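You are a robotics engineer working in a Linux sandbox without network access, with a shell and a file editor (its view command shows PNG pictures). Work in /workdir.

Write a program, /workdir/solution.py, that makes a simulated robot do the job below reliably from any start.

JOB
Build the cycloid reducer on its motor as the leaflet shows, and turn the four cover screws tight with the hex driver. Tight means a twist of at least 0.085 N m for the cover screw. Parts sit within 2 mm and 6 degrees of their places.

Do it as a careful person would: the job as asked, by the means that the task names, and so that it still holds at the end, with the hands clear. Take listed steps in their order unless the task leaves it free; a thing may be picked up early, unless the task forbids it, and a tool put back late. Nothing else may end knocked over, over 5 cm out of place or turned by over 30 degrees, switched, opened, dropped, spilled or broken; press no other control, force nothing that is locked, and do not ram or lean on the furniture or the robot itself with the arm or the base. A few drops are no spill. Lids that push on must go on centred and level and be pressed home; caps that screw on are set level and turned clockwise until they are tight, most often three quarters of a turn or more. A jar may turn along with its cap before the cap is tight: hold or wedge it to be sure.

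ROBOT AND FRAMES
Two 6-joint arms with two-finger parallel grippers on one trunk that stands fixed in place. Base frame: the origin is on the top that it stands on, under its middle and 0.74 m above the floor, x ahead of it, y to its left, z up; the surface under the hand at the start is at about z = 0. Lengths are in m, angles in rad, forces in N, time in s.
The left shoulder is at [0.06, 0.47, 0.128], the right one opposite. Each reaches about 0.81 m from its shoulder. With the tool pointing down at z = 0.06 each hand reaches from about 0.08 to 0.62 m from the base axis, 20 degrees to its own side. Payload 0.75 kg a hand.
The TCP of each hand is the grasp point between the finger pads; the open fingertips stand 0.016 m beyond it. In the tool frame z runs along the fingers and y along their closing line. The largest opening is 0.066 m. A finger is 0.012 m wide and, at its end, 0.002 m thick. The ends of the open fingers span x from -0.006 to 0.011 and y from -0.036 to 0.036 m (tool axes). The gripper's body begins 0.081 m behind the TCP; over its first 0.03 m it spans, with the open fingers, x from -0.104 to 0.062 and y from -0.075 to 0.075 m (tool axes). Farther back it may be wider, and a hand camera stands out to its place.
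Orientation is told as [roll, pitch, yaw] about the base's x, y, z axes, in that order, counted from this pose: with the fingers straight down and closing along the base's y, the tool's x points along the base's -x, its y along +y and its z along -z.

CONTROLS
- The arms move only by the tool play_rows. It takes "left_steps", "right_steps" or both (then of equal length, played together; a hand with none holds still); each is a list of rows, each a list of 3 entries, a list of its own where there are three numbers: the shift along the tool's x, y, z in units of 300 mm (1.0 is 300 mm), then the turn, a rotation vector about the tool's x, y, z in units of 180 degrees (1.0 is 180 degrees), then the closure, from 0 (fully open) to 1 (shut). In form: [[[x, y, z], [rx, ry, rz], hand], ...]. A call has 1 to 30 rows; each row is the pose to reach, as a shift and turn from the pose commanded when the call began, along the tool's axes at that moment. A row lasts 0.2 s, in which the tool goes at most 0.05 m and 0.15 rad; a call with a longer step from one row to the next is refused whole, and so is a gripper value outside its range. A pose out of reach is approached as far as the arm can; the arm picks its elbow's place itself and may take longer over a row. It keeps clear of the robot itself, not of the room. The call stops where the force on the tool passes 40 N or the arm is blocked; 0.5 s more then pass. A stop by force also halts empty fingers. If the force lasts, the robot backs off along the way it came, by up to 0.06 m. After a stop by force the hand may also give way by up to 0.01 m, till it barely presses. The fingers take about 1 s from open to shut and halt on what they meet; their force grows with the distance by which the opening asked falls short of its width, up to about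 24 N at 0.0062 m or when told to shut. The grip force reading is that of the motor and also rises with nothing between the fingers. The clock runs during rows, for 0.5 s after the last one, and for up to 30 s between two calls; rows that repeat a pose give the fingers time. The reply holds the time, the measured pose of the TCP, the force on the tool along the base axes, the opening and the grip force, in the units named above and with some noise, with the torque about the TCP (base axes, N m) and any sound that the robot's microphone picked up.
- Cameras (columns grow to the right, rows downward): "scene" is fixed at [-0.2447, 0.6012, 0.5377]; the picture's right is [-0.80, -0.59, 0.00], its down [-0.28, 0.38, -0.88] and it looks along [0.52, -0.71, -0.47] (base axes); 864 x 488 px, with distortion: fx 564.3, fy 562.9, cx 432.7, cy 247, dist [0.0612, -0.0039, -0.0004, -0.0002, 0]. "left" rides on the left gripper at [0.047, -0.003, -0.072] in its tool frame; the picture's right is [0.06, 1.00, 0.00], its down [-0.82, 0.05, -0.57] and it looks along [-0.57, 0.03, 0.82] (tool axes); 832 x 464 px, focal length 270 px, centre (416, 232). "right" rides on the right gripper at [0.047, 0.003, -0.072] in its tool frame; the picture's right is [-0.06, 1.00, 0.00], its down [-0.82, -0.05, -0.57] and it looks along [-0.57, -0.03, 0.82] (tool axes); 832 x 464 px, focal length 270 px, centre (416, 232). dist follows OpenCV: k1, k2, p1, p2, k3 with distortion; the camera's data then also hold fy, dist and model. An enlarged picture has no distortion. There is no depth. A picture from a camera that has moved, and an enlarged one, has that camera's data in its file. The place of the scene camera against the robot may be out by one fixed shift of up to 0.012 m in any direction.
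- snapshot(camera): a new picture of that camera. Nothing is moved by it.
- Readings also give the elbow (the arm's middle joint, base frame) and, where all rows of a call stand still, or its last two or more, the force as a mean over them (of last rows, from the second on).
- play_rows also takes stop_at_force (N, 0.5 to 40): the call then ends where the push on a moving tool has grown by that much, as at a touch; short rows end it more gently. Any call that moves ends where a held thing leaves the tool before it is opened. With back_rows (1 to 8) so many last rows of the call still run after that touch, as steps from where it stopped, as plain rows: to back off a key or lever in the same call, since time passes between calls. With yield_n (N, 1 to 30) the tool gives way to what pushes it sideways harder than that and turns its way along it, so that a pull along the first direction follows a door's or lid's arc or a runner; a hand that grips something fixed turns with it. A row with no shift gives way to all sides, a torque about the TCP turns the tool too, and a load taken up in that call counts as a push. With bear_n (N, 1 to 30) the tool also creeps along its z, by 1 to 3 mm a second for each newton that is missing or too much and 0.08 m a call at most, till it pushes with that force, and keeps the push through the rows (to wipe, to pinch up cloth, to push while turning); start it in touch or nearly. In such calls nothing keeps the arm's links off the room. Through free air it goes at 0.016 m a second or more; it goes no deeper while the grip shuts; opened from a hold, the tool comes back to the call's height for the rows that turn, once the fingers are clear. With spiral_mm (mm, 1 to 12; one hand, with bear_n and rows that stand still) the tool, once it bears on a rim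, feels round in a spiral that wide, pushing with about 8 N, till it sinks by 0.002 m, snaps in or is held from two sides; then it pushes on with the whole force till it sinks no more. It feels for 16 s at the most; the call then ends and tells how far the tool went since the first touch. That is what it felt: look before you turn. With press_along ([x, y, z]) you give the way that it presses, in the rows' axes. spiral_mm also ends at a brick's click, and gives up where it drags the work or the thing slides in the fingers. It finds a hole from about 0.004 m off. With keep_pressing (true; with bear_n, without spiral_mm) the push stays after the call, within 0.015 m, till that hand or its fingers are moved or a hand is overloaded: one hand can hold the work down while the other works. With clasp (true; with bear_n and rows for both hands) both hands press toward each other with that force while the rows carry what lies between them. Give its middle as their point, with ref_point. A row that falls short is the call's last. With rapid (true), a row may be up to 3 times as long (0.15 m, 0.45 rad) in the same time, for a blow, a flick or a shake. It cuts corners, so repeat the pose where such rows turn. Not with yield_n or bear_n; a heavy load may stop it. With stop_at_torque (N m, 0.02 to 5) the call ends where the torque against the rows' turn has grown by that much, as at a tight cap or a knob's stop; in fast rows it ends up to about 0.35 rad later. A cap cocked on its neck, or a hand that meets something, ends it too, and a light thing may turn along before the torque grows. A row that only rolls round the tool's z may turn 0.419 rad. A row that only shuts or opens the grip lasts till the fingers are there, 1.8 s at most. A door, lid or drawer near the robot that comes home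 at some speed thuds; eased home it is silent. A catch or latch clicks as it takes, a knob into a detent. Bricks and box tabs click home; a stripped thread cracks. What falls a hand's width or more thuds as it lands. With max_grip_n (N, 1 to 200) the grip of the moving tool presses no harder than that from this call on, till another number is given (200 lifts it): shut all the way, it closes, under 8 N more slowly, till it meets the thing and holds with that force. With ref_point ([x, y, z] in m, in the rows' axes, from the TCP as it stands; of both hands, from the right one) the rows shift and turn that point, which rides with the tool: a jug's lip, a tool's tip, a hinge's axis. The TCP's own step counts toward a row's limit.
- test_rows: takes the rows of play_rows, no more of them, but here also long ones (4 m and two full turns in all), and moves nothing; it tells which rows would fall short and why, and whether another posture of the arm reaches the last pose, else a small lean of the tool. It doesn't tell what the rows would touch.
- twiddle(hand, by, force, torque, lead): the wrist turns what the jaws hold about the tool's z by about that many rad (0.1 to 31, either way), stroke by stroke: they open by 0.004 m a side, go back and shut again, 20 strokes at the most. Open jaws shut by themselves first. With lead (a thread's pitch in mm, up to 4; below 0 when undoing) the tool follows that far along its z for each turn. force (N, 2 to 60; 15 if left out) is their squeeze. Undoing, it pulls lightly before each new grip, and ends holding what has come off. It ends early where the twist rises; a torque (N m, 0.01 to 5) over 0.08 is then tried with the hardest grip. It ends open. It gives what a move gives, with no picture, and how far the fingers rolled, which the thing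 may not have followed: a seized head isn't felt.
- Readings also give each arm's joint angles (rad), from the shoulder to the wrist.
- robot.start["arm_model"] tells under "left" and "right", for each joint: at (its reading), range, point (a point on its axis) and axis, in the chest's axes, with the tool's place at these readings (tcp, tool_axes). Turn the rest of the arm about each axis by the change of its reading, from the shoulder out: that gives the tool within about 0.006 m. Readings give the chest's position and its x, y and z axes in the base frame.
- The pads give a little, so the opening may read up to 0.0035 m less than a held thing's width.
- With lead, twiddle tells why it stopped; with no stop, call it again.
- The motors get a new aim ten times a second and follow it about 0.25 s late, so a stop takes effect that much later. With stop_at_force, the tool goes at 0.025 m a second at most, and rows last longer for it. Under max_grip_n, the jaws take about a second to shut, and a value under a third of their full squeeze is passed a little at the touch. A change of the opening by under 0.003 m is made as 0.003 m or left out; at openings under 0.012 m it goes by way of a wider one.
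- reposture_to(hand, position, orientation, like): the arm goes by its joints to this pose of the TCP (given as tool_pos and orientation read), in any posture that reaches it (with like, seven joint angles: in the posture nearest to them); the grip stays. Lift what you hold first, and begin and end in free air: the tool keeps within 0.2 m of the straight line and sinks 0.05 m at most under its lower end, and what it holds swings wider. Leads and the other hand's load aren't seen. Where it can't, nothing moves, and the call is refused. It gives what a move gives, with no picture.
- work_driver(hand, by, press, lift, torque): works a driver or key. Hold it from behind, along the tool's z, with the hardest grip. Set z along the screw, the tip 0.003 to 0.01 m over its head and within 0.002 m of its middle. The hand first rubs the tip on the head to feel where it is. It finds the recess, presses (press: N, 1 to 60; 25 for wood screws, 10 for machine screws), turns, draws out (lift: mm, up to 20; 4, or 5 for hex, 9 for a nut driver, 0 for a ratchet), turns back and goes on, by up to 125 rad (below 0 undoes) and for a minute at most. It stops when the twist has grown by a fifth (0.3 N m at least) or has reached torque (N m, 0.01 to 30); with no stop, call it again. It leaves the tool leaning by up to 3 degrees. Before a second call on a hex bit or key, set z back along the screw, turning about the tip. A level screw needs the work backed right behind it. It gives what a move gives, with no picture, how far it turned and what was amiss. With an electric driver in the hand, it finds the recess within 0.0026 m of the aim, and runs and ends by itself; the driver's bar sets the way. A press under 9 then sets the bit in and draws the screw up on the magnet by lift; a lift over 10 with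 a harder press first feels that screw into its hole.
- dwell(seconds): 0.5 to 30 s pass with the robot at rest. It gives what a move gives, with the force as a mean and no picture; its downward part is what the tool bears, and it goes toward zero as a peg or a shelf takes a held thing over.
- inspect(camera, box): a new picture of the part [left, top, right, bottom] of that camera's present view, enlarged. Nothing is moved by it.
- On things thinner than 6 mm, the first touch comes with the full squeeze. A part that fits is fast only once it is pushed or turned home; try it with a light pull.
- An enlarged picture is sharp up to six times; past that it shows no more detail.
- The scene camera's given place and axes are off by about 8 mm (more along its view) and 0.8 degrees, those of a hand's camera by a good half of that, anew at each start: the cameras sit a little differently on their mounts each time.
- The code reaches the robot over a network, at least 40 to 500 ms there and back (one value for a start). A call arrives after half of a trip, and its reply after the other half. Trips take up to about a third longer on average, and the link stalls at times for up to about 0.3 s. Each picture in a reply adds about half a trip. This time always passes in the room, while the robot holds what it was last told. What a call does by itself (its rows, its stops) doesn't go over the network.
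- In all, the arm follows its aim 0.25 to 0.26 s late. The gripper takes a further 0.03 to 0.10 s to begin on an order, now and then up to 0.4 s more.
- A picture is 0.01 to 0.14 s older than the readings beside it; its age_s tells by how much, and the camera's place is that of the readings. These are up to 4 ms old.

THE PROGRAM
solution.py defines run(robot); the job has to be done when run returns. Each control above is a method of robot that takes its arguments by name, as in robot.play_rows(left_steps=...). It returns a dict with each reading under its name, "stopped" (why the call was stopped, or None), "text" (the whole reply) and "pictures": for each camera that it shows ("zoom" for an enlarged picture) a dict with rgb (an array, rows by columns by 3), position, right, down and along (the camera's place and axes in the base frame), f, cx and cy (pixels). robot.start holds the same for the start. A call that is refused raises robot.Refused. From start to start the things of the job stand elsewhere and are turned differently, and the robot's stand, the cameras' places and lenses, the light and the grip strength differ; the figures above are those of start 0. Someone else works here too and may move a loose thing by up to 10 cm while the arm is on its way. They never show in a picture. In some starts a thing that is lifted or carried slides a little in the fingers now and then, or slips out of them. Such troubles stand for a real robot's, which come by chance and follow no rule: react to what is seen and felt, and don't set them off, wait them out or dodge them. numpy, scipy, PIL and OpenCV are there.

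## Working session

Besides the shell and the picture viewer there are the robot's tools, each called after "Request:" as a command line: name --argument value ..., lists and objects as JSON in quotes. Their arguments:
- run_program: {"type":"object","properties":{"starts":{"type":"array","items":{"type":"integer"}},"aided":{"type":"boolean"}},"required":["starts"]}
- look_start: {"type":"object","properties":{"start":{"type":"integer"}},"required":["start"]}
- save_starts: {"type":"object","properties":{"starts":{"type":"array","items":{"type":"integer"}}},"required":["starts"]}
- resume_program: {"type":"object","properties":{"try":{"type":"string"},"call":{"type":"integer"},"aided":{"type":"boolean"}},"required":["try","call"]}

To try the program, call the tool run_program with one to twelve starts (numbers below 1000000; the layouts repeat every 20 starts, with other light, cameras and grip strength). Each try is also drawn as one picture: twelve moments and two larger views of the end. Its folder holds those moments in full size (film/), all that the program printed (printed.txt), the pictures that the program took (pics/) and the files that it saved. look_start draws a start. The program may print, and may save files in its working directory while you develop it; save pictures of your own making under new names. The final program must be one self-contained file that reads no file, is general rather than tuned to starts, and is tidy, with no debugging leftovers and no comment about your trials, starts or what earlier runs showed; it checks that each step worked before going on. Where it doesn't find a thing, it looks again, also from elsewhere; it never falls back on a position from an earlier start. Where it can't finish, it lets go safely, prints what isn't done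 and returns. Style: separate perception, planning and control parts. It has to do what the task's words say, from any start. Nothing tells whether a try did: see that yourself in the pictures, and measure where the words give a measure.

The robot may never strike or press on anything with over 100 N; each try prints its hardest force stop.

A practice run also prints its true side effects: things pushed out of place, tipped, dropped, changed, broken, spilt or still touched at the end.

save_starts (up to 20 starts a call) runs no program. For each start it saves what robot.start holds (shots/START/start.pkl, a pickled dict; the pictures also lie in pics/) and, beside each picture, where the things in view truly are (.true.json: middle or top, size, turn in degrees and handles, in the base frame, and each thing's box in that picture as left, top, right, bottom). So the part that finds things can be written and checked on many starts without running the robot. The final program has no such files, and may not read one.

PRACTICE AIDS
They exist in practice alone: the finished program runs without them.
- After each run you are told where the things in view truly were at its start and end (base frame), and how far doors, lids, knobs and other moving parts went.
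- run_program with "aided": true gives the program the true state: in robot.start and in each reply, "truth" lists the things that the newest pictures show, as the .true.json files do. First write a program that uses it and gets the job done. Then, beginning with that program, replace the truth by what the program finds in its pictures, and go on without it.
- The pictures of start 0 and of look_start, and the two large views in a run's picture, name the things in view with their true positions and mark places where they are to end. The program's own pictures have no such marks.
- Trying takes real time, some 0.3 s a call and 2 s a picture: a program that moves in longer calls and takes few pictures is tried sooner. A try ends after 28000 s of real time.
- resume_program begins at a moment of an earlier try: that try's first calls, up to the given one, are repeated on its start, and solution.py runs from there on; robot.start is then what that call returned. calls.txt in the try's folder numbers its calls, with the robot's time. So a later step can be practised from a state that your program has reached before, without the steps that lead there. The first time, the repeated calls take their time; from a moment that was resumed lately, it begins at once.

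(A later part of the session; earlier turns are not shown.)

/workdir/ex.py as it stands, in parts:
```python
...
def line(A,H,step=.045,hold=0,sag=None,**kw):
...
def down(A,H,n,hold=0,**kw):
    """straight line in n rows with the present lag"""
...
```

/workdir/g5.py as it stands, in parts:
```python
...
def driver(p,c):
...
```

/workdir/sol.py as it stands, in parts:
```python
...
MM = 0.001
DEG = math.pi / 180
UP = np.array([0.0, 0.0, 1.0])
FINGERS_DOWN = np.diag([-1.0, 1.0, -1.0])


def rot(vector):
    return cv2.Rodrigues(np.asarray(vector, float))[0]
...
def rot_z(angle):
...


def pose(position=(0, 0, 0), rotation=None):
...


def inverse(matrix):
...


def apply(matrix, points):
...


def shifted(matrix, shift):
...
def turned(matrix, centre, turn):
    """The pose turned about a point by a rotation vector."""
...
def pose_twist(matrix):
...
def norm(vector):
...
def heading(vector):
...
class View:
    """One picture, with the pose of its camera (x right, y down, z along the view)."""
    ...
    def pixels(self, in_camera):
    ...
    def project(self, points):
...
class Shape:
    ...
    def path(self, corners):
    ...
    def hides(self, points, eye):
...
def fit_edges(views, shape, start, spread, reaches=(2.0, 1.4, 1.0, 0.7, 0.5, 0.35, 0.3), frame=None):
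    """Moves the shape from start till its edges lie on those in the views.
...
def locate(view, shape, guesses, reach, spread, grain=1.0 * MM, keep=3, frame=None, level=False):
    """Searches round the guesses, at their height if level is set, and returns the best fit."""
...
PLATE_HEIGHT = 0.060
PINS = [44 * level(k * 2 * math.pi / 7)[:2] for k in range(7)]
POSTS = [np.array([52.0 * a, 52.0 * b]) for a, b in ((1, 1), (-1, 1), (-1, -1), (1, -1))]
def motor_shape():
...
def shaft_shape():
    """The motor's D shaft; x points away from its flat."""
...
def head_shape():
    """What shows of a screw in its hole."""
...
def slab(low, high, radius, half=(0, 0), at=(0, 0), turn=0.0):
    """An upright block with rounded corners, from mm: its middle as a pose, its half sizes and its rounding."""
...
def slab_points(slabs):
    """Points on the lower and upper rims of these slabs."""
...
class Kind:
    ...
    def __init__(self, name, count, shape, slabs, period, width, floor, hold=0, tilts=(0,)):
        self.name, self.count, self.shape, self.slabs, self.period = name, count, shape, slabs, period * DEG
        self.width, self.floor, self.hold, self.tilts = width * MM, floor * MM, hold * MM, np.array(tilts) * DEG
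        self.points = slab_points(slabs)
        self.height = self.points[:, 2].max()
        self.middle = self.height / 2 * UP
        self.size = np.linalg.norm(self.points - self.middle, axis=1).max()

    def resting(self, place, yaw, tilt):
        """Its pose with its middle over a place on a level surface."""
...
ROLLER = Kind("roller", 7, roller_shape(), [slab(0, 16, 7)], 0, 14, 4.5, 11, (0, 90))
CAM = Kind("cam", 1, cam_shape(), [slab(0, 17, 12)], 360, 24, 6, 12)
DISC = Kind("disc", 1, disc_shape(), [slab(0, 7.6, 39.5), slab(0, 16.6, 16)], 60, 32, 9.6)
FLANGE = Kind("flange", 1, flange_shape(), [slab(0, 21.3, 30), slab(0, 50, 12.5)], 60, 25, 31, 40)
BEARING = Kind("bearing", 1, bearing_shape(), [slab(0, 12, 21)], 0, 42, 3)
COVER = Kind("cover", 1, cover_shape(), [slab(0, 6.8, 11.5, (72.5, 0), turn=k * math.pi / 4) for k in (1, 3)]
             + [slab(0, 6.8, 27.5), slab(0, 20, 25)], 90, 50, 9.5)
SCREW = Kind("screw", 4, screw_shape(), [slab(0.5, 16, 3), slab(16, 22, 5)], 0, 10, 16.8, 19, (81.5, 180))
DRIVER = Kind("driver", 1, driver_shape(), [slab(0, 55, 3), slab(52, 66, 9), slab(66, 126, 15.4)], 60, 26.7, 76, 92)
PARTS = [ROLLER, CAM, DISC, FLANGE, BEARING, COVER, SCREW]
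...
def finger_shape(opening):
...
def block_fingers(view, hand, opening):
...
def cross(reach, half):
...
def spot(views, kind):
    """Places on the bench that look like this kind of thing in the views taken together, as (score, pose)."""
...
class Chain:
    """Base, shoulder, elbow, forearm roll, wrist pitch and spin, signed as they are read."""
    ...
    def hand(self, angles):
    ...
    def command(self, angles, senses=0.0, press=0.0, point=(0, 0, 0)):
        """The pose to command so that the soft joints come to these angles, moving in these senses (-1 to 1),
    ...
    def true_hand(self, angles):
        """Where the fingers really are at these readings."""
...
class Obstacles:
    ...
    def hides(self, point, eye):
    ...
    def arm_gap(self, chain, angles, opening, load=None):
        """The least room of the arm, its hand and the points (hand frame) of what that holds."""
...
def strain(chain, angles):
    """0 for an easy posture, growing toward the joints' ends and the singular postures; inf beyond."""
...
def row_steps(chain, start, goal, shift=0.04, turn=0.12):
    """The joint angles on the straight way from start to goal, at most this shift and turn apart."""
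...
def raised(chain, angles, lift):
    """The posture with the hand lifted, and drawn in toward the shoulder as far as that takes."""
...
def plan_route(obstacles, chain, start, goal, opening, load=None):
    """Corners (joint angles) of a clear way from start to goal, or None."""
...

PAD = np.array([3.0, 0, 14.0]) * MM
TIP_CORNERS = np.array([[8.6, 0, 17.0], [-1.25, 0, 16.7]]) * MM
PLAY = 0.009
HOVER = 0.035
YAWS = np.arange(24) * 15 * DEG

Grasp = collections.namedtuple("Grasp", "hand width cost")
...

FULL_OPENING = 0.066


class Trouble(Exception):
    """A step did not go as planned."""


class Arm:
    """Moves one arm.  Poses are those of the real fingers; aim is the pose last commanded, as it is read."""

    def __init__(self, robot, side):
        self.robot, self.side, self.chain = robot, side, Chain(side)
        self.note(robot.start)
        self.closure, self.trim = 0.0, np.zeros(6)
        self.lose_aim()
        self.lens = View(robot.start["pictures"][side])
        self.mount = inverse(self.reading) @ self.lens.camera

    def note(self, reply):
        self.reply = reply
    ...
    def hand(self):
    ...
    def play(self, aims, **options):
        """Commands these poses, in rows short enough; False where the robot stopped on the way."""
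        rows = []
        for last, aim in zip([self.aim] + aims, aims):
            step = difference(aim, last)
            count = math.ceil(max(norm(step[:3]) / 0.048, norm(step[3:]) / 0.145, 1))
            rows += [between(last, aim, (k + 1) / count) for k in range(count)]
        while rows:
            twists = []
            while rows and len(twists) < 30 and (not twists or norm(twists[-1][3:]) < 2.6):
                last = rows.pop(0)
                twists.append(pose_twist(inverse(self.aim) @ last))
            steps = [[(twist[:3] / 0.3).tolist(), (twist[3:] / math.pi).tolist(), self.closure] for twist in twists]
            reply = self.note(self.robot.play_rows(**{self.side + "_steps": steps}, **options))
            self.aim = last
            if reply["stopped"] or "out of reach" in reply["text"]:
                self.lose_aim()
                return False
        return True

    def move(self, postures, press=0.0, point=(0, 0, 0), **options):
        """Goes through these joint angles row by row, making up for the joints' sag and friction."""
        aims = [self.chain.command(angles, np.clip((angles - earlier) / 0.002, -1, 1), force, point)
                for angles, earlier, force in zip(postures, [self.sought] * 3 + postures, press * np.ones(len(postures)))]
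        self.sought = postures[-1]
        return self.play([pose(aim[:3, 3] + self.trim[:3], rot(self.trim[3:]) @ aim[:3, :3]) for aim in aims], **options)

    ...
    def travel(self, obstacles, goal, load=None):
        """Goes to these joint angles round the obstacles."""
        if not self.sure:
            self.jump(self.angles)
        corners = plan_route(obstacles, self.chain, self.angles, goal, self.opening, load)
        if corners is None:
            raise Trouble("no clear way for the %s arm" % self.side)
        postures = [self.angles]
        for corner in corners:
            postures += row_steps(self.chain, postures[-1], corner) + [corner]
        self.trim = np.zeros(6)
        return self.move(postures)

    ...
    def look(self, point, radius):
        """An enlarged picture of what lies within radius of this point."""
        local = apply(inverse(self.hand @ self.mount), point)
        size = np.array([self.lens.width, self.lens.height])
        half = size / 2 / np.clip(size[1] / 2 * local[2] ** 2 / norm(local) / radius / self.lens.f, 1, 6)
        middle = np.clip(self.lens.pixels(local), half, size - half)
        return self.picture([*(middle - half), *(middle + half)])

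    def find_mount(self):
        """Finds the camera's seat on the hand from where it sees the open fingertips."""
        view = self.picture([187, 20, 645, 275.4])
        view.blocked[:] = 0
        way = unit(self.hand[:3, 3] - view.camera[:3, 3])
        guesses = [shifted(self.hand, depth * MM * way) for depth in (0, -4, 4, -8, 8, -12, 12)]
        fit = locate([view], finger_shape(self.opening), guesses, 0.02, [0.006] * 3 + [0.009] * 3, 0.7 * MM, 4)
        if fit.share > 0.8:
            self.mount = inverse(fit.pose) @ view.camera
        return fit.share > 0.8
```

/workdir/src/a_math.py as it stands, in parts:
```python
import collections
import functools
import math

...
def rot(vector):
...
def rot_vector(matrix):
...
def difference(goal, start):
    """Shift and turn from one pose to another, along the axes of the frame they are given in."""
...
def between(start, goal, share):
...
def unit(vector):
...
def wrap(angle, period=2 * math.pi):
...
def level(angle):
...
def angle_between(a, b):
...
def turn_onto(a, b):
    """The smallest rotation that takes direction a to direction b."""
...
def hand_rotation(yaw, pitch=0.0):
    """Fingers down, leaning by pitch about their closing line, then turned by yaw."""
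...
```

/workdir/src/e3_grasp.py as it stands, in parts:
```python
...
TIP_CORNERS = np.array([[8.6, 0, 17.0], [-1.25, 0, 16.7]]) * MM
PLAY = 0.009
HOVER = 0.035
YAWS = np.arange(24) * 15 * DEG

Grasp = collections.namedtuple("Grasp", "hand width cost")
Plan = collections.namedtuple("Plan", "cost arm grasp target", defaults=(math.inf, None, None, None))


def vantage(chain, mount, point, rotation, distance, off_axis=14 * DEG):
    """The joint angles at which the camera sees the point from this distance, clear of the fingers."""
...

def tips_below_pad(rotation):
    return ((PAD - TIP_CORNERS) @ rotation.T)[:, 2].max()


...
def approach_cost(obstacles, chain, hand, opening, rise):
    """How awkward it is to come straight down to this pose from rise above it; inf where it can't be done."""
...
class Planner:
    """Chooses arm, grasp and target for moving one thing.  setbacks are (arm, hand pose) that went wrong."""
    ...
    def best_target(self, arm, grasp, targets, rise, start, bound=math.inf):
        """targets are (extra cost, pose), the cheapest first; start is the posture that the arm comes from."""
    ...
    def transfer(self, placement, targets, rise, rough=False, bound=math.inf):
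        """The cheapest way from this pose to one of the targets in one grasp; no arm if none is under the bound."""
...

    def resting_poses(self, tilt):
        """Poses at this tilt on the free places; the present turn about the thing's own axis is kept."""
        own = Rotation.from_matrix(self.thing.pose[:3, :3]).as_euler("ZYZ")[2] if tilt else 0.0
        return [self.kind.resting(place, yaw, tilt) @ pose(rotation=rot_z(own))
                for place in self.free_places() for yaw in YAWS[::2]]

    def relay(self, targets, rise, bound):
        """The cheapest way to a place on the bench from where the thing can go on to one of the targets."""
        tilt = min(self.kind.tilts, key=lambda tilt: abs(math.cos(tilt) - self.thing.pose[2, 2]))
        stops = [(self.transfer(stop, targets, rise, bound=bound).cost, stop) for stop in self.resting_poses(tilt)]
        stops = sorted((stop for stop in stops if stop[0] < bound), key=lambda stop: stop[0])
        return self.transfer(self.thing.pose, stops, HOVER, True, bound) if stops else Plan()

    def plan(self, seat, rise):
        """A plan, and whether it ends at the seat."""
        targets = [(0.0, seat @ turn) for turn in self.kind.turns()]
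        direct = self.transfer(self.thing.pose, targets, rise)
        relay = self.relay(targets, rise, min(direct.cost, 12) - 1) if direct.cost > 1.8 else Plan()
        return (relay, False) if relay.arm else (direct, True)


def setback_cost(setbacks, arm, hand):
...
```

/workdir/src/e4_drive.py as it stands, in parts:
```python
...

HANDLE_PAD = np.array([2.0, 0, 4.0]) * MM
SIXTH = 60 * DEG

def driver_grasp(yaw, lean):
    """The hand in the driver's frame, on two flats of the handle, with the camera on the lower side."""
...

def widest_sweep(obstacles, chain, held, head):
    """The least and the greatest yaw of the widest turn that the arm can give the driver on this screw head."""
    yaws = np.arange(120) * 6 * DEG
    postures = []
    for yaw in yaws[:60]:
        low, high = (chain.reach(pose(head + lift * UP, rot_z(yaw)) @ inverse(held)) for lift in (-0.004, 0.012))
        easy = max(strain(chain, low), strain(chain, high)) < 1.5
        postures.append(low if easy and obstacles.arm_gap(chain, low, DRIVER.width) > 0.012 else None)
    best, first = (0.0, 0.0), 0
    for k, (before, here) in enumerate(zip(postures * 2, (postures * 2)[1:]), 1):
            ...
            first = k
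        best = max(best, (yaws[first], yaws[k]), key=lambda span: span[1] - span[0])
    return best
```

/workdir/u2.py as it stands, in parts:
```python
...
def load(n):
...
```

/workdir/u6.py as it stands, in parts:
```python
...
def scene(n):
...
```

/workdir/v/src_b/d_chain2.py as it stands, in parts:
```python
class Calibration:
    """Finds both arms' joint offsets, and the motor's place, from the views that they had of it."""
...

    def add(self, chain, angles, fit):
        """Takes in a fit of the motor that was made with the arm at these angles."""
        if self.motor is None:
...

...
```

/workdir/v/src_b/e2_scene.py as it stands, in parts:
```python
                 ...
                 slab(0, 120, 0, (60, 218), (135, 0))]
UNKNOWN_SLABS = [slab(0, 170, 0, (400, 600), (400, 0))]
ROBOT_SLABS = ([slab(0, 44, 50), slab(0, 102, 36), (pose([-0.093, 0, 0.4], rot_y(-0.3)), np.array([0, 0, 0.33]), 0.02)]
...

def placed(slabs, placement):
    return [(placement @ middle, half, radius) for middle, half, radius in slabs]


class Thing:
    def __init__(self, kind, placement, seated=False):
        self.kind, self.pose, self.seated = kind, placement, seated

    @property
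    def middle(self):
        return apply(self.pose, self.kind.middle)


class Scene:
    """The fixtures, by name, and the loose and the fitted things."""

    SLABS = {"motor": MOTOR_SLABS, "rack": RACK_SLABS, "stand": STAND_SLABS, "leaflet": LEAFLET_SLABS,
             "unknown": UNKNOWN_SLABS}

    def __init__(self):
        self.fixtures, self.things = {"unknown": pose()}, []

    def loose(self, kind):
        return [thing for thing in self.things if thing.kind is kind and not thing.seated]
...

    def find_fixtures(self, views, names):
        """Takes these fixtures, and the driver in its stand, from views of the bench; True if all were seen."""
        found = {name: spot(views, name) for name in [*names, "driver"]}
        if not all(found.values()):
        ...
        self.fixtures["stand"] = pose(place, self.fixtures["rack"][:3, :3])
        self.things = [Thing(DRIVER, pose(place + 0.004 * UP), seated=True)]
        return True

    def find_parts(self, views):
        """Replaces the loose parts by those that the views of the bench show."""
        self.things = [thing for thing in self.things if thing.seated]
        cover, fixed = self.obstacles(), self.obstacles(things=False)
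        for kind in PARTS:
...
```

```bash
cd /workdir && git mv 2>/dev/null; mv src/c_parts.py src/c1_parts.py; mv src/c_spot.py src/c2_spot.py; cat > src/c3_fit.py <<'E'
# ======================================================================================
# Perception: the exact pose of one thing in a close view
# ======================================================================================


def spans(width, step):
    """Values about zero, at most step apart, that cover this width."""
    return np.linspace(-width / 2, width / 2, 1 + 2 * math.ceil(width / 2 / step))


def fit_motor(view, shape, guess, reach):
    """Tries each quarter turn, since the pins alone tell them apart."""
    spread = [0.01, 0.01, 0.01, 0.06, 0.06, 0.1]
    guesses = [guess @ pose(rotation=rot_z(turn)) for turn in spans(min(8 * reach, 0.5), 0.05)]
    rough = locate(view, shape, guesses, reach, spread, 1.5 * MM)
    return max((fit_edges([view], shape, rough.pose @ pose(rotation=rot_z(k * math.pi / 2)), spread) for k in range(4)),
               key=lambda fit: fit.share)


def fit_flat(view, motor):
    """The pose of the D shaft, which may stand at any turn."""
    shape, spread = shaft_shape(), [0.1 * MM] * 3 + [0.001, 0.001, 0.15]
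    return max((fit_edges([view], shape, motor @ pose(rotation=rot_z(turn)), spread, (0.5, 0.35, 0.3)) for turn in YAWS),
               key=lambda fit: fit.share)


def fit_resting(view, kind, placement, reach, sweep=0.0):
    """A thing that rests near this pose, turned by up to half the sweep about the vertical."""
    middle = apply(placement, kind.middle)
    turns = sweep > 0 or (kind is not FLANGE and (kind.period > 0 or abs(placement[2, 2]) < 0.9))
    guesses = [turned(placement, middle, turn * UP) for turn in spans(sweep, 8 * DEG)]
    spread = [0.005, 0.005, 0.002, 0.005, 0.005, 0.1 if turns else 0.001]
    return locate(view, kind.shape, guesses, reach, spread, kind.grain, frame=pose(middle))


def fit_fallen(view, kind, placement, reach):
    """A thing that rests near this place in any of the ways that it can."""
    place = np.array([*apply(placement, kind.middle)[:2], apply(placement, kind.points)[:, 2].min()])
    fits = []
    for tilt in kind.tilts:
        sweep = 2 * math.pi if 0.1 < tilt < 3.0 else kind.period
        fits.append(fit_resting(view, kind, kind.resting(place, heading(placement[:3, 0]), tilt), reach, sweep))
        if fits[-1].share > 0.75:
            break
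    return max(fits, key=lambda fit: fit.share)


def fit_held(view, kind, hand, held, play=1.0):
    """A thing between the fingers: it can slide along them and turn about their closing line."""
    pads = hand @ pose(PAD)
    guesses = [shifted(turned(hand @ held, pads[:3, 3], turn * hand[:3, 1]), depth * hand[:3, 2])
               for turn in spans(0.3 * (play - 1), 0.08) for depth in spans(0.008 * (play - 1), 0.004)]
    spread = [0.002, 0.0007, 0.002, 0.025, 0.06, 0.025]
    return locate(view, kind.shape, guesses, 0.003 * play, spread, kind.grain, frame=pads)


def fit_assembly(view, shape, motor):
    return locate(view, shape, [motor], 0.003, [0.002, 0.002, 0.002, 0.01, 0.01, 0.01], keep=2)


def fit_seated(view, shape, seat, heights, twist):
    """A thing that is on its axis, but perhaps not down."""
    spread = [0.0004, 0.0004, 0.003, 0.02, 0.02, 0.08 if twist else 0.001]
    return max((fit_edges([view], shape, shifted(seat, height * UP), spread, (1.0, 0.7, 0.5, 0.35, 0.3))
                for height in heights), key=lambda fit: fit.share)


E
python3 - <<'E'
def sub(f,a,b):
    s=open(f).read();assert s.count(a)==1,(f,a,s.count(a));open(f,'w').write(s.replace(a,b))
sub('src/c1_parts.py','''        self.size = np.linalg.norm(self.points - self.middle, axis=1).max()
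''','''        self.size = np.linalg.norm(self.points - self.middle, axis=1).max()
        self.grain = 0.6 * MM if self.size < 0.025 else 1.2 * MM
''')
sub('src/e3_grasp.py','''PAD = np.array([3.0, 0, 14.0]) * MM
''','')
sub('src/e3_grasp.py','''YAWS = np.arange(24) * 15 * DEG
''','')
sub('src/a_math.py','''FINGERS_DOWN = np.diag([-1.0, 1.0, -1.0])
''','''FINGERS_DOWN = np.diag([-1.0, 1.0, -1.0])
PAD = np.array([3.0, 0, 14.0]) * MM
YAWS = np.arange(24) * 15 * DEG
''')
E
ls runs | tail -5; ls runs/008_start100 runs/037_start1 | head -30; python3 - <<'E'
import pickle,numpy as np,sys
sys.path.insert(0,'/workdir')
from sol import *
log=pickle.load(open('/workdir/runs/008_start100/log.pkl','rb'))
np.set_printoptions(precision=5,suppress=True,linewidth=200)
for side,r,z in log[0][:8]:
    p=z['pictures']['zoom'];v=View(p)
    R=pose(r[side+'_tool_pos'],Rotation.from_euler('xyz',r[side+'_orientation']).as_matrix()@FINGERS_DOWN)
    print(side,pose_twist(inverse(R)@v.camera),p['position'],p['right'])
print(z['truth'][:3]);print(r['text'])
E
```

```text
034_start1
035_start1
036_start1
037_start1
038_start1
runs/008_start100:
calls.txt
film
film.png
log.pkl
pics
printed.txt
solution.py

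runs/037_start1:
calls.txt
film
film.png
pics
printed.txt
solution.py
left [ 0.04586 -0.00288 -0.07158 -0.48975 -0.4626   1.45986] [0.1514 0.2128 0.3982] [-0.0561  0.9976  0.0394]
left [ 0.04595 -0.00251 -0.07126 -0.48848 -0.46344  1.45891] [0.1888 0.2174 0.3949] [-0.0604  0.9978  0.0262]
left [ 0.04602 -0.00294 -0.07097 -0.48957 -0.4626   1.45855] [0.2577 0.2172 0.3888] [-0.0577  0.9983  0.0119]
left [ 0.04628 -0.00279 -0.07057 -0.48872 -0.46409  1.45941] [0.3152 0.2167 0.3796] [-0.0547  0.9985  0.0025]
left [ 0.04644 -0.00295 -0.07065 -0.48954 -0.46279  1.45679] [0.3546 0.216  0.3679] [-0.0575  0.9984 -0.0034]
right [ 0.04765  0.00267 -0.07064 -0.4688  -0.50019  1.57448] [ 0.1461 -0.2169  0.3992] [ 0.059   0.9975 -0.0387]
right [ 0.04801  0.0028  -0.0707  -0.4677  -0.49902  1.5737 ] [ 0.1863 -0.2172  0.3947] [ 0.0527  0.9982 -0.0288]
right [ 0.04831  0.00267 -0.07052 -0.46801 -0.49914  1.57457] [ 0.2546 -0.2168  0.389 ] [ 0.0613  0.998  -0.0173]
[{'name': 'ring roller', 'centre': [0.183, 0.009, 0.008], 'size': [0.014, 0.013, 0.016], 'yaw': -119.0, 'tilt': 0, 'foot_top_z': [0.0, 0.016]}, {'name': 'ring roller', 'centre': [0.405, 0.018, 0.008], 'size': [0.014, 0.013, 0.016], 'yaw': -40.0, 'tilt': 0, 'foot_top_z': [0.0, 0.016]}, {'name': 'ring roller', 'centre': [0.388, 0.07, 0.008], 'size': [0.014, 0.013, 0.016], 'yaw': -125.0, 'tilt': 0, 'foot_top_z': [0.0, 0.016]}]
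time: 24.4
left_tool_pos: [0.3026, 0.4401, 0.316]
left_orientation: [0.002, 0.012, 0.0]
left_force: [3.1, 0.0, 2.3]
left_mean force: [4.17, -0.18, 2.44]
left_torque: [-0.03, -0.09, -0.02]
left_grip_width: 0.0659
left_gripper_force: 0.1
left_joint angles: [0.124, -0.33, 0.0, 1.614, 0.0, 1.869, 0.122]
left_elbow: [0.0191, 0.475, 0.4309]
right_tool_pos: [0.298, -0.2204, 0.3154]
right_orientation: [-0.012, 0.068, -0.002]
right_force: [-5.0, -5.3, -3.8]
right_mean force: [-5.34, -4.76, -4.93]
right_torque: [-0.1, 0.2, 0.0]
right_grip_width: 0.0659
right_gripper_force: 0.0
right_joint angles: [0.785, 0.033, 0.0, 1.237, 0.044, 1.927, 0.801]
right_elbow: [0.1091, -0.4209, 0.4261]
chest position: [0.0001, -0.0001, 0.1281]
chest axes: [[1.0, 0.0, 0.0], [0.0, 1.0, 0.0], [0.0, 0.0, 1.0]]
```

```bash
cd /workdir && cat runs/036_start1/solution.py; cat runs/036_start1/printed.txt | cut -c1-200 | head -40; cat runs/023_start1/solution.py | tail -22; cat runs/030_start1/solution.py | tail -22
```

```text
import sys
sys.path.insert(0,'/workdir')
from ex import *
from dv import overlay
def run(robot):
    L,R,M=setup(robot,1,(.27,.07));S=scene1(M);M0[0]=M;T=S.things;seat1(S,M,12)
    park(L);A=R;A.closure=1;held,_=pickle.load(open('/workdir/v/heldd.pkl','rb'));t=T[12];O=S.obstacles(t)
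    held=see_driver(A,held);nom=held
    P=M@pose([*POSTS[2]*MM,.023]);top=P[:3,3]+.022*UP
    H=lambda y,z,h=None:pose(top+z*UP,rot_z(y))@inverse(held if h is None else h)
    q=lambda *a:A.chain.reach(H(*a))
    y1=42*DEG;y0=y1+64*DEG
    err=lambda y,h=None:np.round(mmdeg(difference(A.hand@(held if h is None else h),pose(top,rot_z(y)))),1)
    A.travel(O,q(y0,.02),apply(held,DRIVER.points));A.glide(H(y0,.005),.004)
    Hc=pose([0,0,.088]);sh=Shape().add(DRIVER.shape,inverse(Hc));last=None
    for k in range(36):
        F=(10,6,14)[k//12]
        e0=err(y0)
        D=A.hand@held;v=A.look(apply(D,[0,0,.025]),.05);v.blocked[:]=0
        f=locate([v],sh,[D@Hc],.003,[.0005,.0005,.0003,.03,.03,.02],.7*MM);h=inverse(A.hand)@f.pose@inverse(Hc)
        v.block(v.project(apply(f.pose@inverse(Hc),[[3*math.cos(a)*MM,3*math.sin(a)*MM,z] for a in range(7) for z in(0,.05)])),2)
        g=locate([v],head_shape(),[pose(top-.022*UP)],.003,[.002,.002,.0001,.002,.002,.001],.3*MM)
        tr=screws(robot,'right')[0]
        print('%d F%d hov'%(k,F),e0[:3],'drv',np.round(mmdeg(pose_twist(inverse(nom)@h))[[0,1,2,4]],1),'head %.2f'%g.share,np.round(mmdeg(difference(g.pose,P))[:3],1),tr[0],'gain',last and wrap(last-tr[1],360),'phase',round((tr[1]-y0/DEG)%60));last=tr[1]+.01
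        A.trim[:2]-=.3*np.clip(e0[:2]*MM,-.002,.002)
        if f.share>.6: held=h
        if g.share>.42: top[:2]+=.4*(g.pose[:2,3]-top[:2])
        tip=held[:3,3];A.sought=A.angles
        A.move([q(y0,z) for z in(.003,.001,-.001,-.002,-.002,-.002)],press=np.array([0,0,0,.3,.7,1])*F,point=tip);e2=err(y0);f2=A.reply['right_force'][2]
        A.move([q(y0+a*DEG,-.002) for a in(2,4,2,0,-2,-4,-6)],press=F,point=tip);e4=err(y0-6*DEG)
        ys=np.linspace(y0-6*DEG,y1,9)[1:]
        r=A.move([q(y,-.002) for y in ys],press=F,point=tip,stop_at_torque=.1);e3=err(y1)
        print('    down',e2[:3],f2,'wig',e4[:3],'end',e3[[0,1,2,5]],A.reply['right_force'][2],A.reply['right_torque'][2])
        if e3[2]<-2: top[2]-=MM/6
        if not r:
            print(A.reply['text'][:300],screws(robot,'right'));return
        A.move([q(y1+2*DEG,z) for z in(-.002,-.002,.002,.006,.009,.009)]+[q(y,.009) for y in np.linspace(y1,y0,10)[1:]]+[q(y0,.007),q(y0,.005)],press=np.r_[F/2,np.zeros(16)],point=tip)
   driver 0.72 [ 0.13  0.85 -0.11  0.53 -1.04 -0.13]
0 F10 hov [ 0.2 -0.6  3. ] drv [-0.6  0.1  0.6  0.2] head 0.55 [-0.4 -0.1 -0.3] 0.105 gain None phase 12
    down [0.5 0.2 0.2] 16.9 wig [0.6 0.8 0.2] end [-1.1  0.2 -4.1  0.3] 8.4 0.12
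1 F10 hov [0.4 0.4 5.8] drv [ 0.2 -0.4  1.  -0.5] head 0.47 [-0.8  0.4 -0.3] 0.105 gain 46.00999999999999 phase 26
    down [-0.3 -0.8 -3.8] 16.0 wig [-0.3 -0.6 -3.8] end [-0.3 -0.1 -3.6  0.1] 6.8 0.05
2 F10 hov [ 0.4 -0.5  5.8] drv [-0.1 -0.6  1.5 -0.3] head 0.51 [-1.  -0.1 -0.5] 0.105 gain 59.00999999999999 phase 27
    down [-0.3 -0.6 -3.2] 15.1 wig [-0.5 -0.2 -3.3] end [-0.2  0.3 -3.1 -0.2] 6.8 0.07
3 F10 hov [0.8 0.5 6.8] drv [-0.2 -0.6  1.6 -0.4] head 0.56 [-0.8  0.  -0.8] 0.105 gain 61.00999999999999 phase 26
    down [-0.1  0.  -3.2] 15.4 wig [-0.1  0.1 -3.1] end [ 0.2  0.2 -3.2  0.1] 8.5 0.11
4 F10 hov [0.3 0.2 5. ] drv [ 0.1 -0.6  1.6 -0.6] head 0.46 [-0.8  0.1 -1. ] 0.104 gain 60.00999999999999 phase 26
    down [ 0.1 -1.  -2.8] 16.9 wig [-0.1 -0.8 -2.9] end [-0.3 -0.4 -3.1 -0. ] 8.7 0.1
5 F10 hov [-0.4  0.6  5.8] drv [ 0.1 -0.7  1.8 -0.7] head 0.53 [-1.  -0.1 -1.3] 0.104 gain 60.00999999999999 phase 26
    down [-0.5  0.3  0.6] 12.1 wig [-0.6  0.3  0.7] end [ 0.4  1.   0.7 -0. ] 9.8 0.08
6 F10 hov [-0.4 -0.5  6.5] drv [-0.  -0.7  1.8 -0.7] head 0.47 [-1.1 -0.3 -1. ] 0.104 gain 57.00999999999999 phase 29
    down [ 0.5 -0.5 -3.3] 16.0 wig [ 0.2 -0.4 -3.3] end [-0.1  0.1 -3.3  0.3] 7.6 0.09
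7 F10 hov [-0.2 -0.1  6.6] drv [ 1.5 -0.8  1.1 -1.5] head 0.51 [-1.1  0.  -1.2] 0.104 gain 61.00999999999999 phase 28
    down [-0.1  0.2 -3.8] 13.8 wig [-0.1  0.4 -3.8] end [ 0.6  0.4 -3.8 -0. ] 5.2 0.07
8 F10 hov [0.2 0.4 6.9] drv [ 1.6 -0.6  1.6 -1.8] head 0.51 [-1.   0.2 -1.5] 0.104 gain 59.00999999999999 phase 29
    down [ 0.2 -0.8 -3.1] 7.9 wig [ 0.2 -0.8 -3.2] end [-0.  -0.  -3.3  0.1] 7.7 0.06
9 F10 hov [-0.3 -0.6  5.3] drv [ 1.8 -0.5  1.9 -2.1] head 0.50 [-0.9 -0.1 -1.9] 0.104 gain 61.00999999999999 phase 28
    down [ 0.5 -0.8 -3.2] 12.5 wig [ 0.5 -0.6 -3.2] end [-0.  -0.2 -3.2 -0. ] 7.0 0.12
10 F10 hov [ 0.6 -0.   7.1] drv [ 2.6 -0.5  2.  -2.7] head 0.48 [-1.1 -0.2 -1.8] 0.103 gain 60.00999999999999 phase 28
    down [ 0.  -0.  -3.2] 10.2 wig [ 0.2 -0.1 -3.3] end [ 0.3  0.1 -3.3  0.1] 7.8 0.09
11 F10 hov [0.1 0.9 4.9] drv [ 2.2 -0.5  2.1 -2.4] head 0.46 [-0.8 -0.1 -1.7] 0.103 gain 61.00999999999999 phase 27
    down [ 0.4 -1.4 -3.3] 15.8 wig [ 0.3 -1.2 -3.2] end [-0.6 -0.6 -3.4  0.3] 9.0 0.09
12 F6 hov [-1.  0.  6.] drv [ 3.2 -0.5  2.5 -3.2] head 0.47 [-0.8 -0.2 -1.8] 0.103 gain 61.00999999999999 phase 26
    down [ 0.2 -0.7 -0.3] 9.5 wig [ 0.3 -0.5 -3. ] end [ 0.1 -0.2 -2.9 -0.1] -0.4 0.12
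13 F6 hov [0.6 0.6 6.8] drv [ 3.3 -0.6  2.3 -3.2] head 0.48 [-0.7  0.2 -2. ] 0.103 gain 57.00999999999999 phase 29
    down [-0.2  0.1 -0.1] 12.4 wig [ 0.1 -1.  -3.3] end [-0.3 -0.4 -3.4 -0.1] -0.7 0.08
14 F6 hov [ 0.3 -0.5  5.3] drv [ 4.3 -0.5  2.7 -4. ] head 0.43 [-1.   0.  -2.2] 0.103 gain 60.00999999999999 phase 29
    down [-0.5  0.5  0.8] 11.8 wig [-0.8  0.7  0.8] end [-1.6  0.6  1.1 -0. ] 3.0 0.09
15 F6 hov [ 0.7 -0.   6.5] drv [ 5.2 -0.6  2.  -4.5] head 0.46 [-0.6 -0.3 -2.4] 0.103 gain 6.009999999999991 phase 23
    down [-0.4  0.4 -1.3] 7.1 wig [-0.2 -0.3 -3.7] end [-0.3 -0.1 -3.8 -0. ] -0.6 0.07
16 F6 hov [0.4 0.7 5.4] drv [ 5.8 -0.6  2.6 -5.1] head 0.55 [-0.8 -0.1 -2.7] 0.103 gain 54.00999999999999 phase 29
    down [ 0.1 -0.6 -3.2] 1.7 wig [ 0.  -0.9 -3.1] end [-0.5 -0.5 -3.3 -0.2] -0.7 0.06
17 F6 hov [-0.6 -0.4  5.6] drv [ 5.3 -0.7  3.  -5. ] head 0.57 [-1.   0.2 -2.7] 0.102 gain 59.00999999999999 phase 30
    down [0.8 0.4 1. ] 4.2 wig [0.8 0.3 1. ] end [-0.8  0.7  1.  -0.2] 2.7 0.09
18 F6 hov [ 0.  -0.9  5.9] drv [ 6.7 -0.7  2.5 -5.8] head 0.57 [-0.9  0.2 -2.8] 0.102 gain 5.009999999999991 phase 25
    down [-1.4  1.4  0.2] 13.4 wig [-1.7  0.8  0.3] end [-2.7  1.6  0.5  0.1] 2.5 0.09
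19 F6 hov [ 0.3 -0.4  5.4] drv [ 5.6 -0.6  2.8 -5.1] head 0.54 [-0.8 -0.3 -2.7] 0.102 gain -2.990000000000009 phase 28
import sys
sys.path.insert(0,'/workdir')
from ex import *
def run(robot):
    L,R,M=setup(robot,1,(.27,.07));S=scene1(M);M0[0]=M;T=S.things;seat1(S,M,11)
    R.closure=1-R.opening/FULL_OPENING;R.glide(shifted(R.hand,.05*UP));park(R)
    t=T[10];k=t.kind;target=t.pose;t.pose=shifted(target,.023*UP)
    A=L;az=heading(M[:3,3]-A.chain.shoulder)
    H=lambda z:pose(target[:3,3]+(z+.012)*UP-hand_rotation(az)@[.0037,0,.017],hand_rotation(az))
    A.travel(S.obstacles(),A.chain.reach(H(.06)));A.grip(.031)
    def see(n):
        f=fitpart(A,k,t.pose,name=n,reach=.003,spread=(.001,.001,.006,.05,.05,.05));print('   bearing %.2f'%f.share,mmdeg(difference(f.pose,target)));t.pose=f.pose
    see('a');A.settle(H(.028));z=.028
    for i in range(14):
        z-=.004;A.glide(H(z),.002);e=difference(A.hand,H(0));print('%.0f'%(z*1000),mmdeg(e),st(A));t.pose=shifted(t.pose,UP*min(0,target[2,3]+e[2]-t.pose[2,3]));see('p%d'%i)
        if A.reply['stopped']: break
import sys
sys.path.insert(0,'/workdir')
from ex import *
def run(robot):
    L,R,M=setup(robot,1,(.27,.07));S=scene1(M);M0[0]=M;T=S.things;seat1(S,M,12)
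    park(L);A=R;t=T[12];O=S.obstacles(t)
    c=[(approach_cost(O,A.chain,t.pose@driver_grasp(y*DEG,35*DEG),.045,.06),y) for y in range(0,360,60)];print(c)
    G=driver_grasp(0,35*DEG);A.grip(FULL_OPENING)
    f=observe(S,A,t,(t.pose@G)[:3,:3],True,name='dr_a',yaws=np.arange(-2,3)*.1);print('  seen %.2f'%f.share,mmdeg(difference(f.pose,t.pose)));t.pose=f.pose
    H=t.pose@G;A.travel(S.obstacles(),A.chain.reach(shifted(H,.06*UP)));A.grip(.045);settle2(A,shifted(H,.03*UP),2);A.glide(H,.005);print(mmdeg(difference(A.hand,H)))
    A.grip(0);print('shut',mmdeg(difference(A.hand,H)),st(A));held=inverse(A.hand)@t.pose
    A.glide(shifted(H,.08*UP),.01);print(mmdeg(difference(A.hand,H)),st(A))
    H=pose([.2,-.02,.14],rot_z(1.2))@inverse(held);A.travel(O,A.chain.reach(H),apply(held,DRIVER.points))
    v=A.picture([0,0,832,464]);sv('own',v);sv('own_tip',A.look((A.hand@held)[:3,3]+.02*UP,.04))
    tip=(A.hand@held)[:3,3];pickle.dump((held,A.hand),open('/workdir/v/heldd.pkl','wb'))
    for k,(y,p) in enumerate(((-1.2,-.95),(-1.7,-.95),(-.7,-.95))):
        Hl=vant(tip+.005*UP,hand_rotation(y,p),.13);print(ok(L,Hl),L.chain.reach(Hl),S.obstacles().hand_gaps(Hl,.066).min())
        if ok(L,Hl) and S.obstacles().hand_gaps(Hl,.066).min()>.005:
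            L.travel(S.obstacles(),L.chain.reach(Hl));sv('tip%d'%k,L.look(tip+.005*UP,.015));sv('all%d'%k,L.look(tip+.05*UP,.08));break
```

```bash
cd /workdir && cat > src/f_arm.py <<'E'
# ======================================================================================
# Control: one arm with its hand and camera
# ======================================================================================

FULL_OPENING = 0.066


class Trouble(Exception):
    """A step did not go as planned."""


class Stopped(Trouble):
    """The robot ended a move early."""


class Arm:
    """Moves one arm.  Poses are those of the real fingers; aim is the pose last commanded, as it is read.

    load is the thing in the fingers and held its pose in the hand's frame.
    """

    def __init__(self, robot, side):
        self.robot, self.side, self.chain = robot, side, Chain(side)
        self.note(robot.start)
        self.aim, self.sought, self.aim_known = self.chain.command(self.angles), self.angles, False
        self.closure, self.trim = 0.0, np.zeros(6)
        self.lens = View(robot.start["pictures"][side])
        self.mount = self.given_mount = inverse(self.reading) @ self.lens.camera
        self.load, self.held, self.parked = None, None, False

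    def note(self, reply):
        turn = Rotation.from_euler("xyz", reply[self.side + "_orientation"]).as_matrix() @ FINGERS_DOWN
        self.opening = reply[self.side + "_grip_width"]
        self.angles = np.delete(reply[self.side + "_joint angles"], 2)
        self.read(pose(reply[self.side + "_tool_pos"], turn))
        return reply

    def read(self, reading):
        angles = self.chain.angles(reading)
        self.reading, self.angles = reading, self.angles if angles is None else angles

    @property
    def hand(self):
        return self.chain.true_hand(self.angles)

    def posture(self, hand):
        angles = self.chain.reach(hand)
        if angles is None:
            raise Trouble("a pose is beyond the %s arm's reach" % self.side)
        return angles

    def play(self, aims, **options):
        """Commands these poses, in rows that are short enough."""
        rows = []
        for last, aim in zip([self.aim] + aims, aims):
            step = difference(aim, last)
            count = math.ceil(max(norm(step[:3]) / 0.048, norm(step[3:]) / 0.145, 1))
            rows += [between(last, aim, (k + 1) / count) for k in range(count)]
        while rows:
            twists = []
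            while rows and len(twists) < 30 and (not twists or norm(twists[-1][3:]) < 2.6):
                last = rows.pop(0)
                twists.append(pose_twist(inverse(self.aim) @ last))
            steps = [[(twist[:3] / 0.3).tolist(), (twist[3:] / math.pi).tolist(), self.closure] for twist in twists]
            reply = self.note(self.robot.play_rows(**{self.side + "_steps": steps}, **options))
            self.aim = last
            if reply["stopped"] or "out of reach" in reply["text"]:
                self.aim = self.reading if "now the measured" in reply["text"] else self.chain.command(self.angles)
                self.sought, self.aim_known = self.angles, False
                raise Stopped(reply["stopped"] or "the %s arm fell short" % self.side)

    def move(self, postures, press=0.0, point=(0, 0, 0), **options):
        """Goes through these joint angles row by row, making up for the joints' sag and friction."""
        aims = [self.chain.command(angles, np.clip((angles - earlier) / 0.002, -1, 1), force, point)
                for angles, earlier, force in zip(postures, [self.sought] * 3 + postures, press * np.ones(len(postures)))]
        self.sought, self.parked = postures[-1], False
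        self.play([pose(aim[:3, 3] + self.trim[:3], rot(self.trim[3:]) @ aim[:3, :3]) for aim in aims], **options)

    def renew_aim(self):
        """Orders the present pose outright, so that the commanded pose is known."""
        aim = self.chain.command(self.angles)
        turn = Rotation.from_matrix(aim[:3, :3] @ FINGERS_DOWN).as_euler("xyz")
        self.note(self.robot.reposture_to(hand=self.side, position=aim[:3, 3].tolist(), orientation=turn.tolist(),
                                          like=np.insert(self.angles, 2, 0).tolist()))
        self.aim, self.aim_known = aim, True

    def travel(self, obstacles, goal):
        """Goes to these joint angles round the obstacles."""
        if not self.aim_known:
            self.renew_aim()
        load = apply(self.held, self.load.kind.points) if self.load else None
        corners = plan_route(obstacles, self.chain, self.angles, goal, self.opening, load)
        if corners is None:
            raise Trouble("no clear way for the %s arm" % self.side)
        postures = [self.angles]
        for corner in corners:
            postures += row_steps(self.chain, postures[-1], corner) + [corner]
        self.sought, self.trim = self.angles, np.zeros(6)
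        self.move(postures)

    def glide(self, hand, step=0.008, **options):
        """Goes straight to a pose, by at most this shift a row."""
        start = self.chain.true_hand(self.sought)
        way = difference(hand, start)
        count = math.ceil(max(norm(way[:3]) / step, norm(way[3:]) / 0.1, 1) - 1e-6)
        self.move([self.posture(between(start, hand, (k + 1) / count)) for k in range(count)], **options)

    def rise(self, height):
        """Goes straight up, and toward the shoulder where the arm is too short for that."""
        self.glide(self.chain.true_hand(raised(self.chain, self.sought, height)))

    def sink(self, hand, height):
        """Comes down to this height over a pose by stages, and at each makes up for what the joints are off."""
        for extra, gain in ((0.009, 0.8), (0.004, 0.5), (0.0, 0.35)):
            goal = shifted(hand, (height + extra) * UP)
            self.sought = self.angles
            self.glide(goal, 0.003)
            self.trim += gain * difference(goal, self.hand)

    def lower(self, hand, beyond):
        """Goes down to a pose and a little beyond, or till it meets something; gives the height that is left."""
        height = self.chain.true_hand(self.sought)[2, 3] - hand[2, 3]
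        while True:
            height = max(height - 0.004, -beyond)
            self.glide(shifted(hand, height * UP), 0.0015)
            left = self.hand[2, 3] - hand[2, 3]
            if height == -beyond or left - height > 0.0035:
                return left

    def wiggle(self, centre, radius, twist):
        """Circles about the pose sought and twists about the vertical through a point, keeping its push."""
        hand = self.chain.true_hand(self.sought)
        sizes, angles = np.r_[np.linspace(0.2, 1, 8), np.ones(8), np.linspace(1, 0, 8)], np.arange(24) * 0.8
        self.move([self.posture(shifted(turned(hand, centre, size * twist * math.sin(0.6 * angle) * UP),
                                        size * radius * level(angle))) for size, angle in zip(sizes, angles)])

    def grip(self, opening):
        closure = float(np.clip(1 - opening / FULL_OPENING, 0, 1))
        if closure != self.closure:
            self.closure = closure
            self.play([self.aim])

    def picture(self, box):
        view = View(self.robot.inspect(camera=self.side, box=[float(edge) for edge in box])["pictures"]["zoom"])
        self.read(view.camera @ inverse(self.given_mount))
        view.camera = self.hand @ self.mount
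        block_fingers(view, self.hand, self.opening)
        return view

    def look(self, point, radius):
        """An enlarged picture of what lies within radius of this point."""
        local = apply(inverse(self.hand @ self.mount), point)
        size = np.array([self.lens.width, self.lens.height])
        half = size / 2 / np.clip(size[1] / 2 * local[2] ** 2 / norm(local) / radius / self.lens.f, 1, 6)
        middle = np.clip(self.lens.pixels(local), half, size - half)
        return self.picture([*(middle - half), *(middle + half)])

    def find_mount(self):
        """Finds the camera's seat on the hand from where it sees the open fingertips."""
        view = self.picture([187, 20, 645, 275.4])
        fit = fit_fingers(view, self.hand, self.opening)
        if fit.share > 0.8:
            self.mount = inverse(fit.pose) @ view.camera
        return fit.share > 0.8


E
cat > src/g_cell.py <<'E'
# ======================================================================================
# Control: both arms in the scene, and going to look at things
# ======================================================================================


class Cell:
    """Both arms, what they know of the scene, and the hand poses at which something went wrong."""

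    def __init__(self, robot):
        self.arms = [Arm(robot, "left"), Arm(robot, "right")]
        self.scene, self.setbacks, self.active = Scene(), [], self.arms[0]

    def planner(self, thing):
        return Planner(self.scene, self.arms, thing, self.setbacks)

    def park(self, arm):
        if not arm.parked:
            self.active = arm
            home = pose([0.3, 0.44 * arm.chain.outward, 0.32], hand_rotation(0))
            arm.travel(self.scene.obstacles(arm.load), arm.posture(home))
            arm.parked = True

    def go(self, arm, angles):
        """Takes one arm to these joint angles, with the other out of its way."""
        self.park(self.arms[arm is self.arms[0]])
        self.active = arm
        arm.travel(self.scene.obstacles(arm.load), angles)


class Scout:
    """Takes the cameras to where they see what is needed, and keeps the scene up to date."""

    WIDE = [187, 0, 645, 255.4]
    SURVEY = [(0.16, 0.22, 0.42), (0.22, 0.22, 0.2), (0.3, 0.22, 0.05), (0.37, 0.22, -0.12), (0.42, 0.22, -0.3),
              (0.3, 0.02, -0.1)]
    FAR_VIEWS = [(0, -0.2, 0.27), (0.8, -0.1, 0.27), (-0.8, -0.1, 0.27), (0, -0.5, 0.29)]
    NEAR_VIEWS = [(0, -0.6, 0.19), (0.7, -0.5, 0.2), (1.2, -0.6, 0.19), (1.6, 0, 0.19), (0.5, 0.3, 0.2), (0, 0, 0.17),
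                  (-0.5, 0.3, 0.2), (-1.6, 0, 0.19), (-1.2, -0.6, 0.19), (-0.7, -0.5, 0.2)]

    def __init__(self, cell):
        self.cell, self.scene = cell, cell.scene
        self.calibration = Calibration([arm.chain for arm in cell.arms])
        self.surveys = 0

    def survey(self):
        """Pictures of the whole bench, each time from other places, as (arm, joint angles, view)."""
        aside, self.surveys = (0, 0.06, -0.03, 0.12)[self.surveys % 4], self.surveys + 1
        shots = []
        for arm in sorted(self.cell.arms, key=lambda arm: arm.parked):
            for x, y, pitch in self.SURVEY:
                self.cell.go(arm, arm.posture(pose([x, (y + aside) * arm.chain.outward, 0.32], hand_rotation(0, pitch))))
                arm.grip(FULL_OPENING)
                view = arm.picture(self.WIDE)
                shots.append((arm, arm.angles, view))
        return shots

    @staticmethod
    def views(shots):
        """The views, placed by what is known of the arms by now."""
        for arm, angles, view in shots:
            view.camera = arm.chain.true_hand(angles) @ arm.mount
        return [view for _, _, view in shots]

    def find_mount(self, arm):
        for x, y in ((0.3, 0.44), (0.24, 0.3), (0.34, 0.34), (0.2, 0.2), (0.3, 0.2)):
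            self.cell.go(arm, arm.posture(pose([x, y * arm.chain.outward, 0.32], hand_rotation(0, 0.15))))
            if arm.find_mount():
                return
        raise Trouble("the %s camera doesn't make out its fingers" % arm.side)

    def calibrate(self, arm, motor, vantages):
        """Looks at the motor, believed to be at this pose, from several sides; gives the views that showed it."""
        shape, obstacles, shots = motor_shape(), self.scene.obstacles(), []
        for yaw, pitch, distance in vantages:
            rotation = hand_rotation(heading(motor[:3, 3] - arm.chain.shoulder) + yaw, pitch)
            angles = vantage(arm.chain, arm.mount, motor[:3, 3], rotation, distance)
            if strain(arm.chain, angles) < 1 and obstacles.arm_gap(arm.chain, angles, FULL_OPENING) > 0.015:
                self.cell.go(arm, angles)
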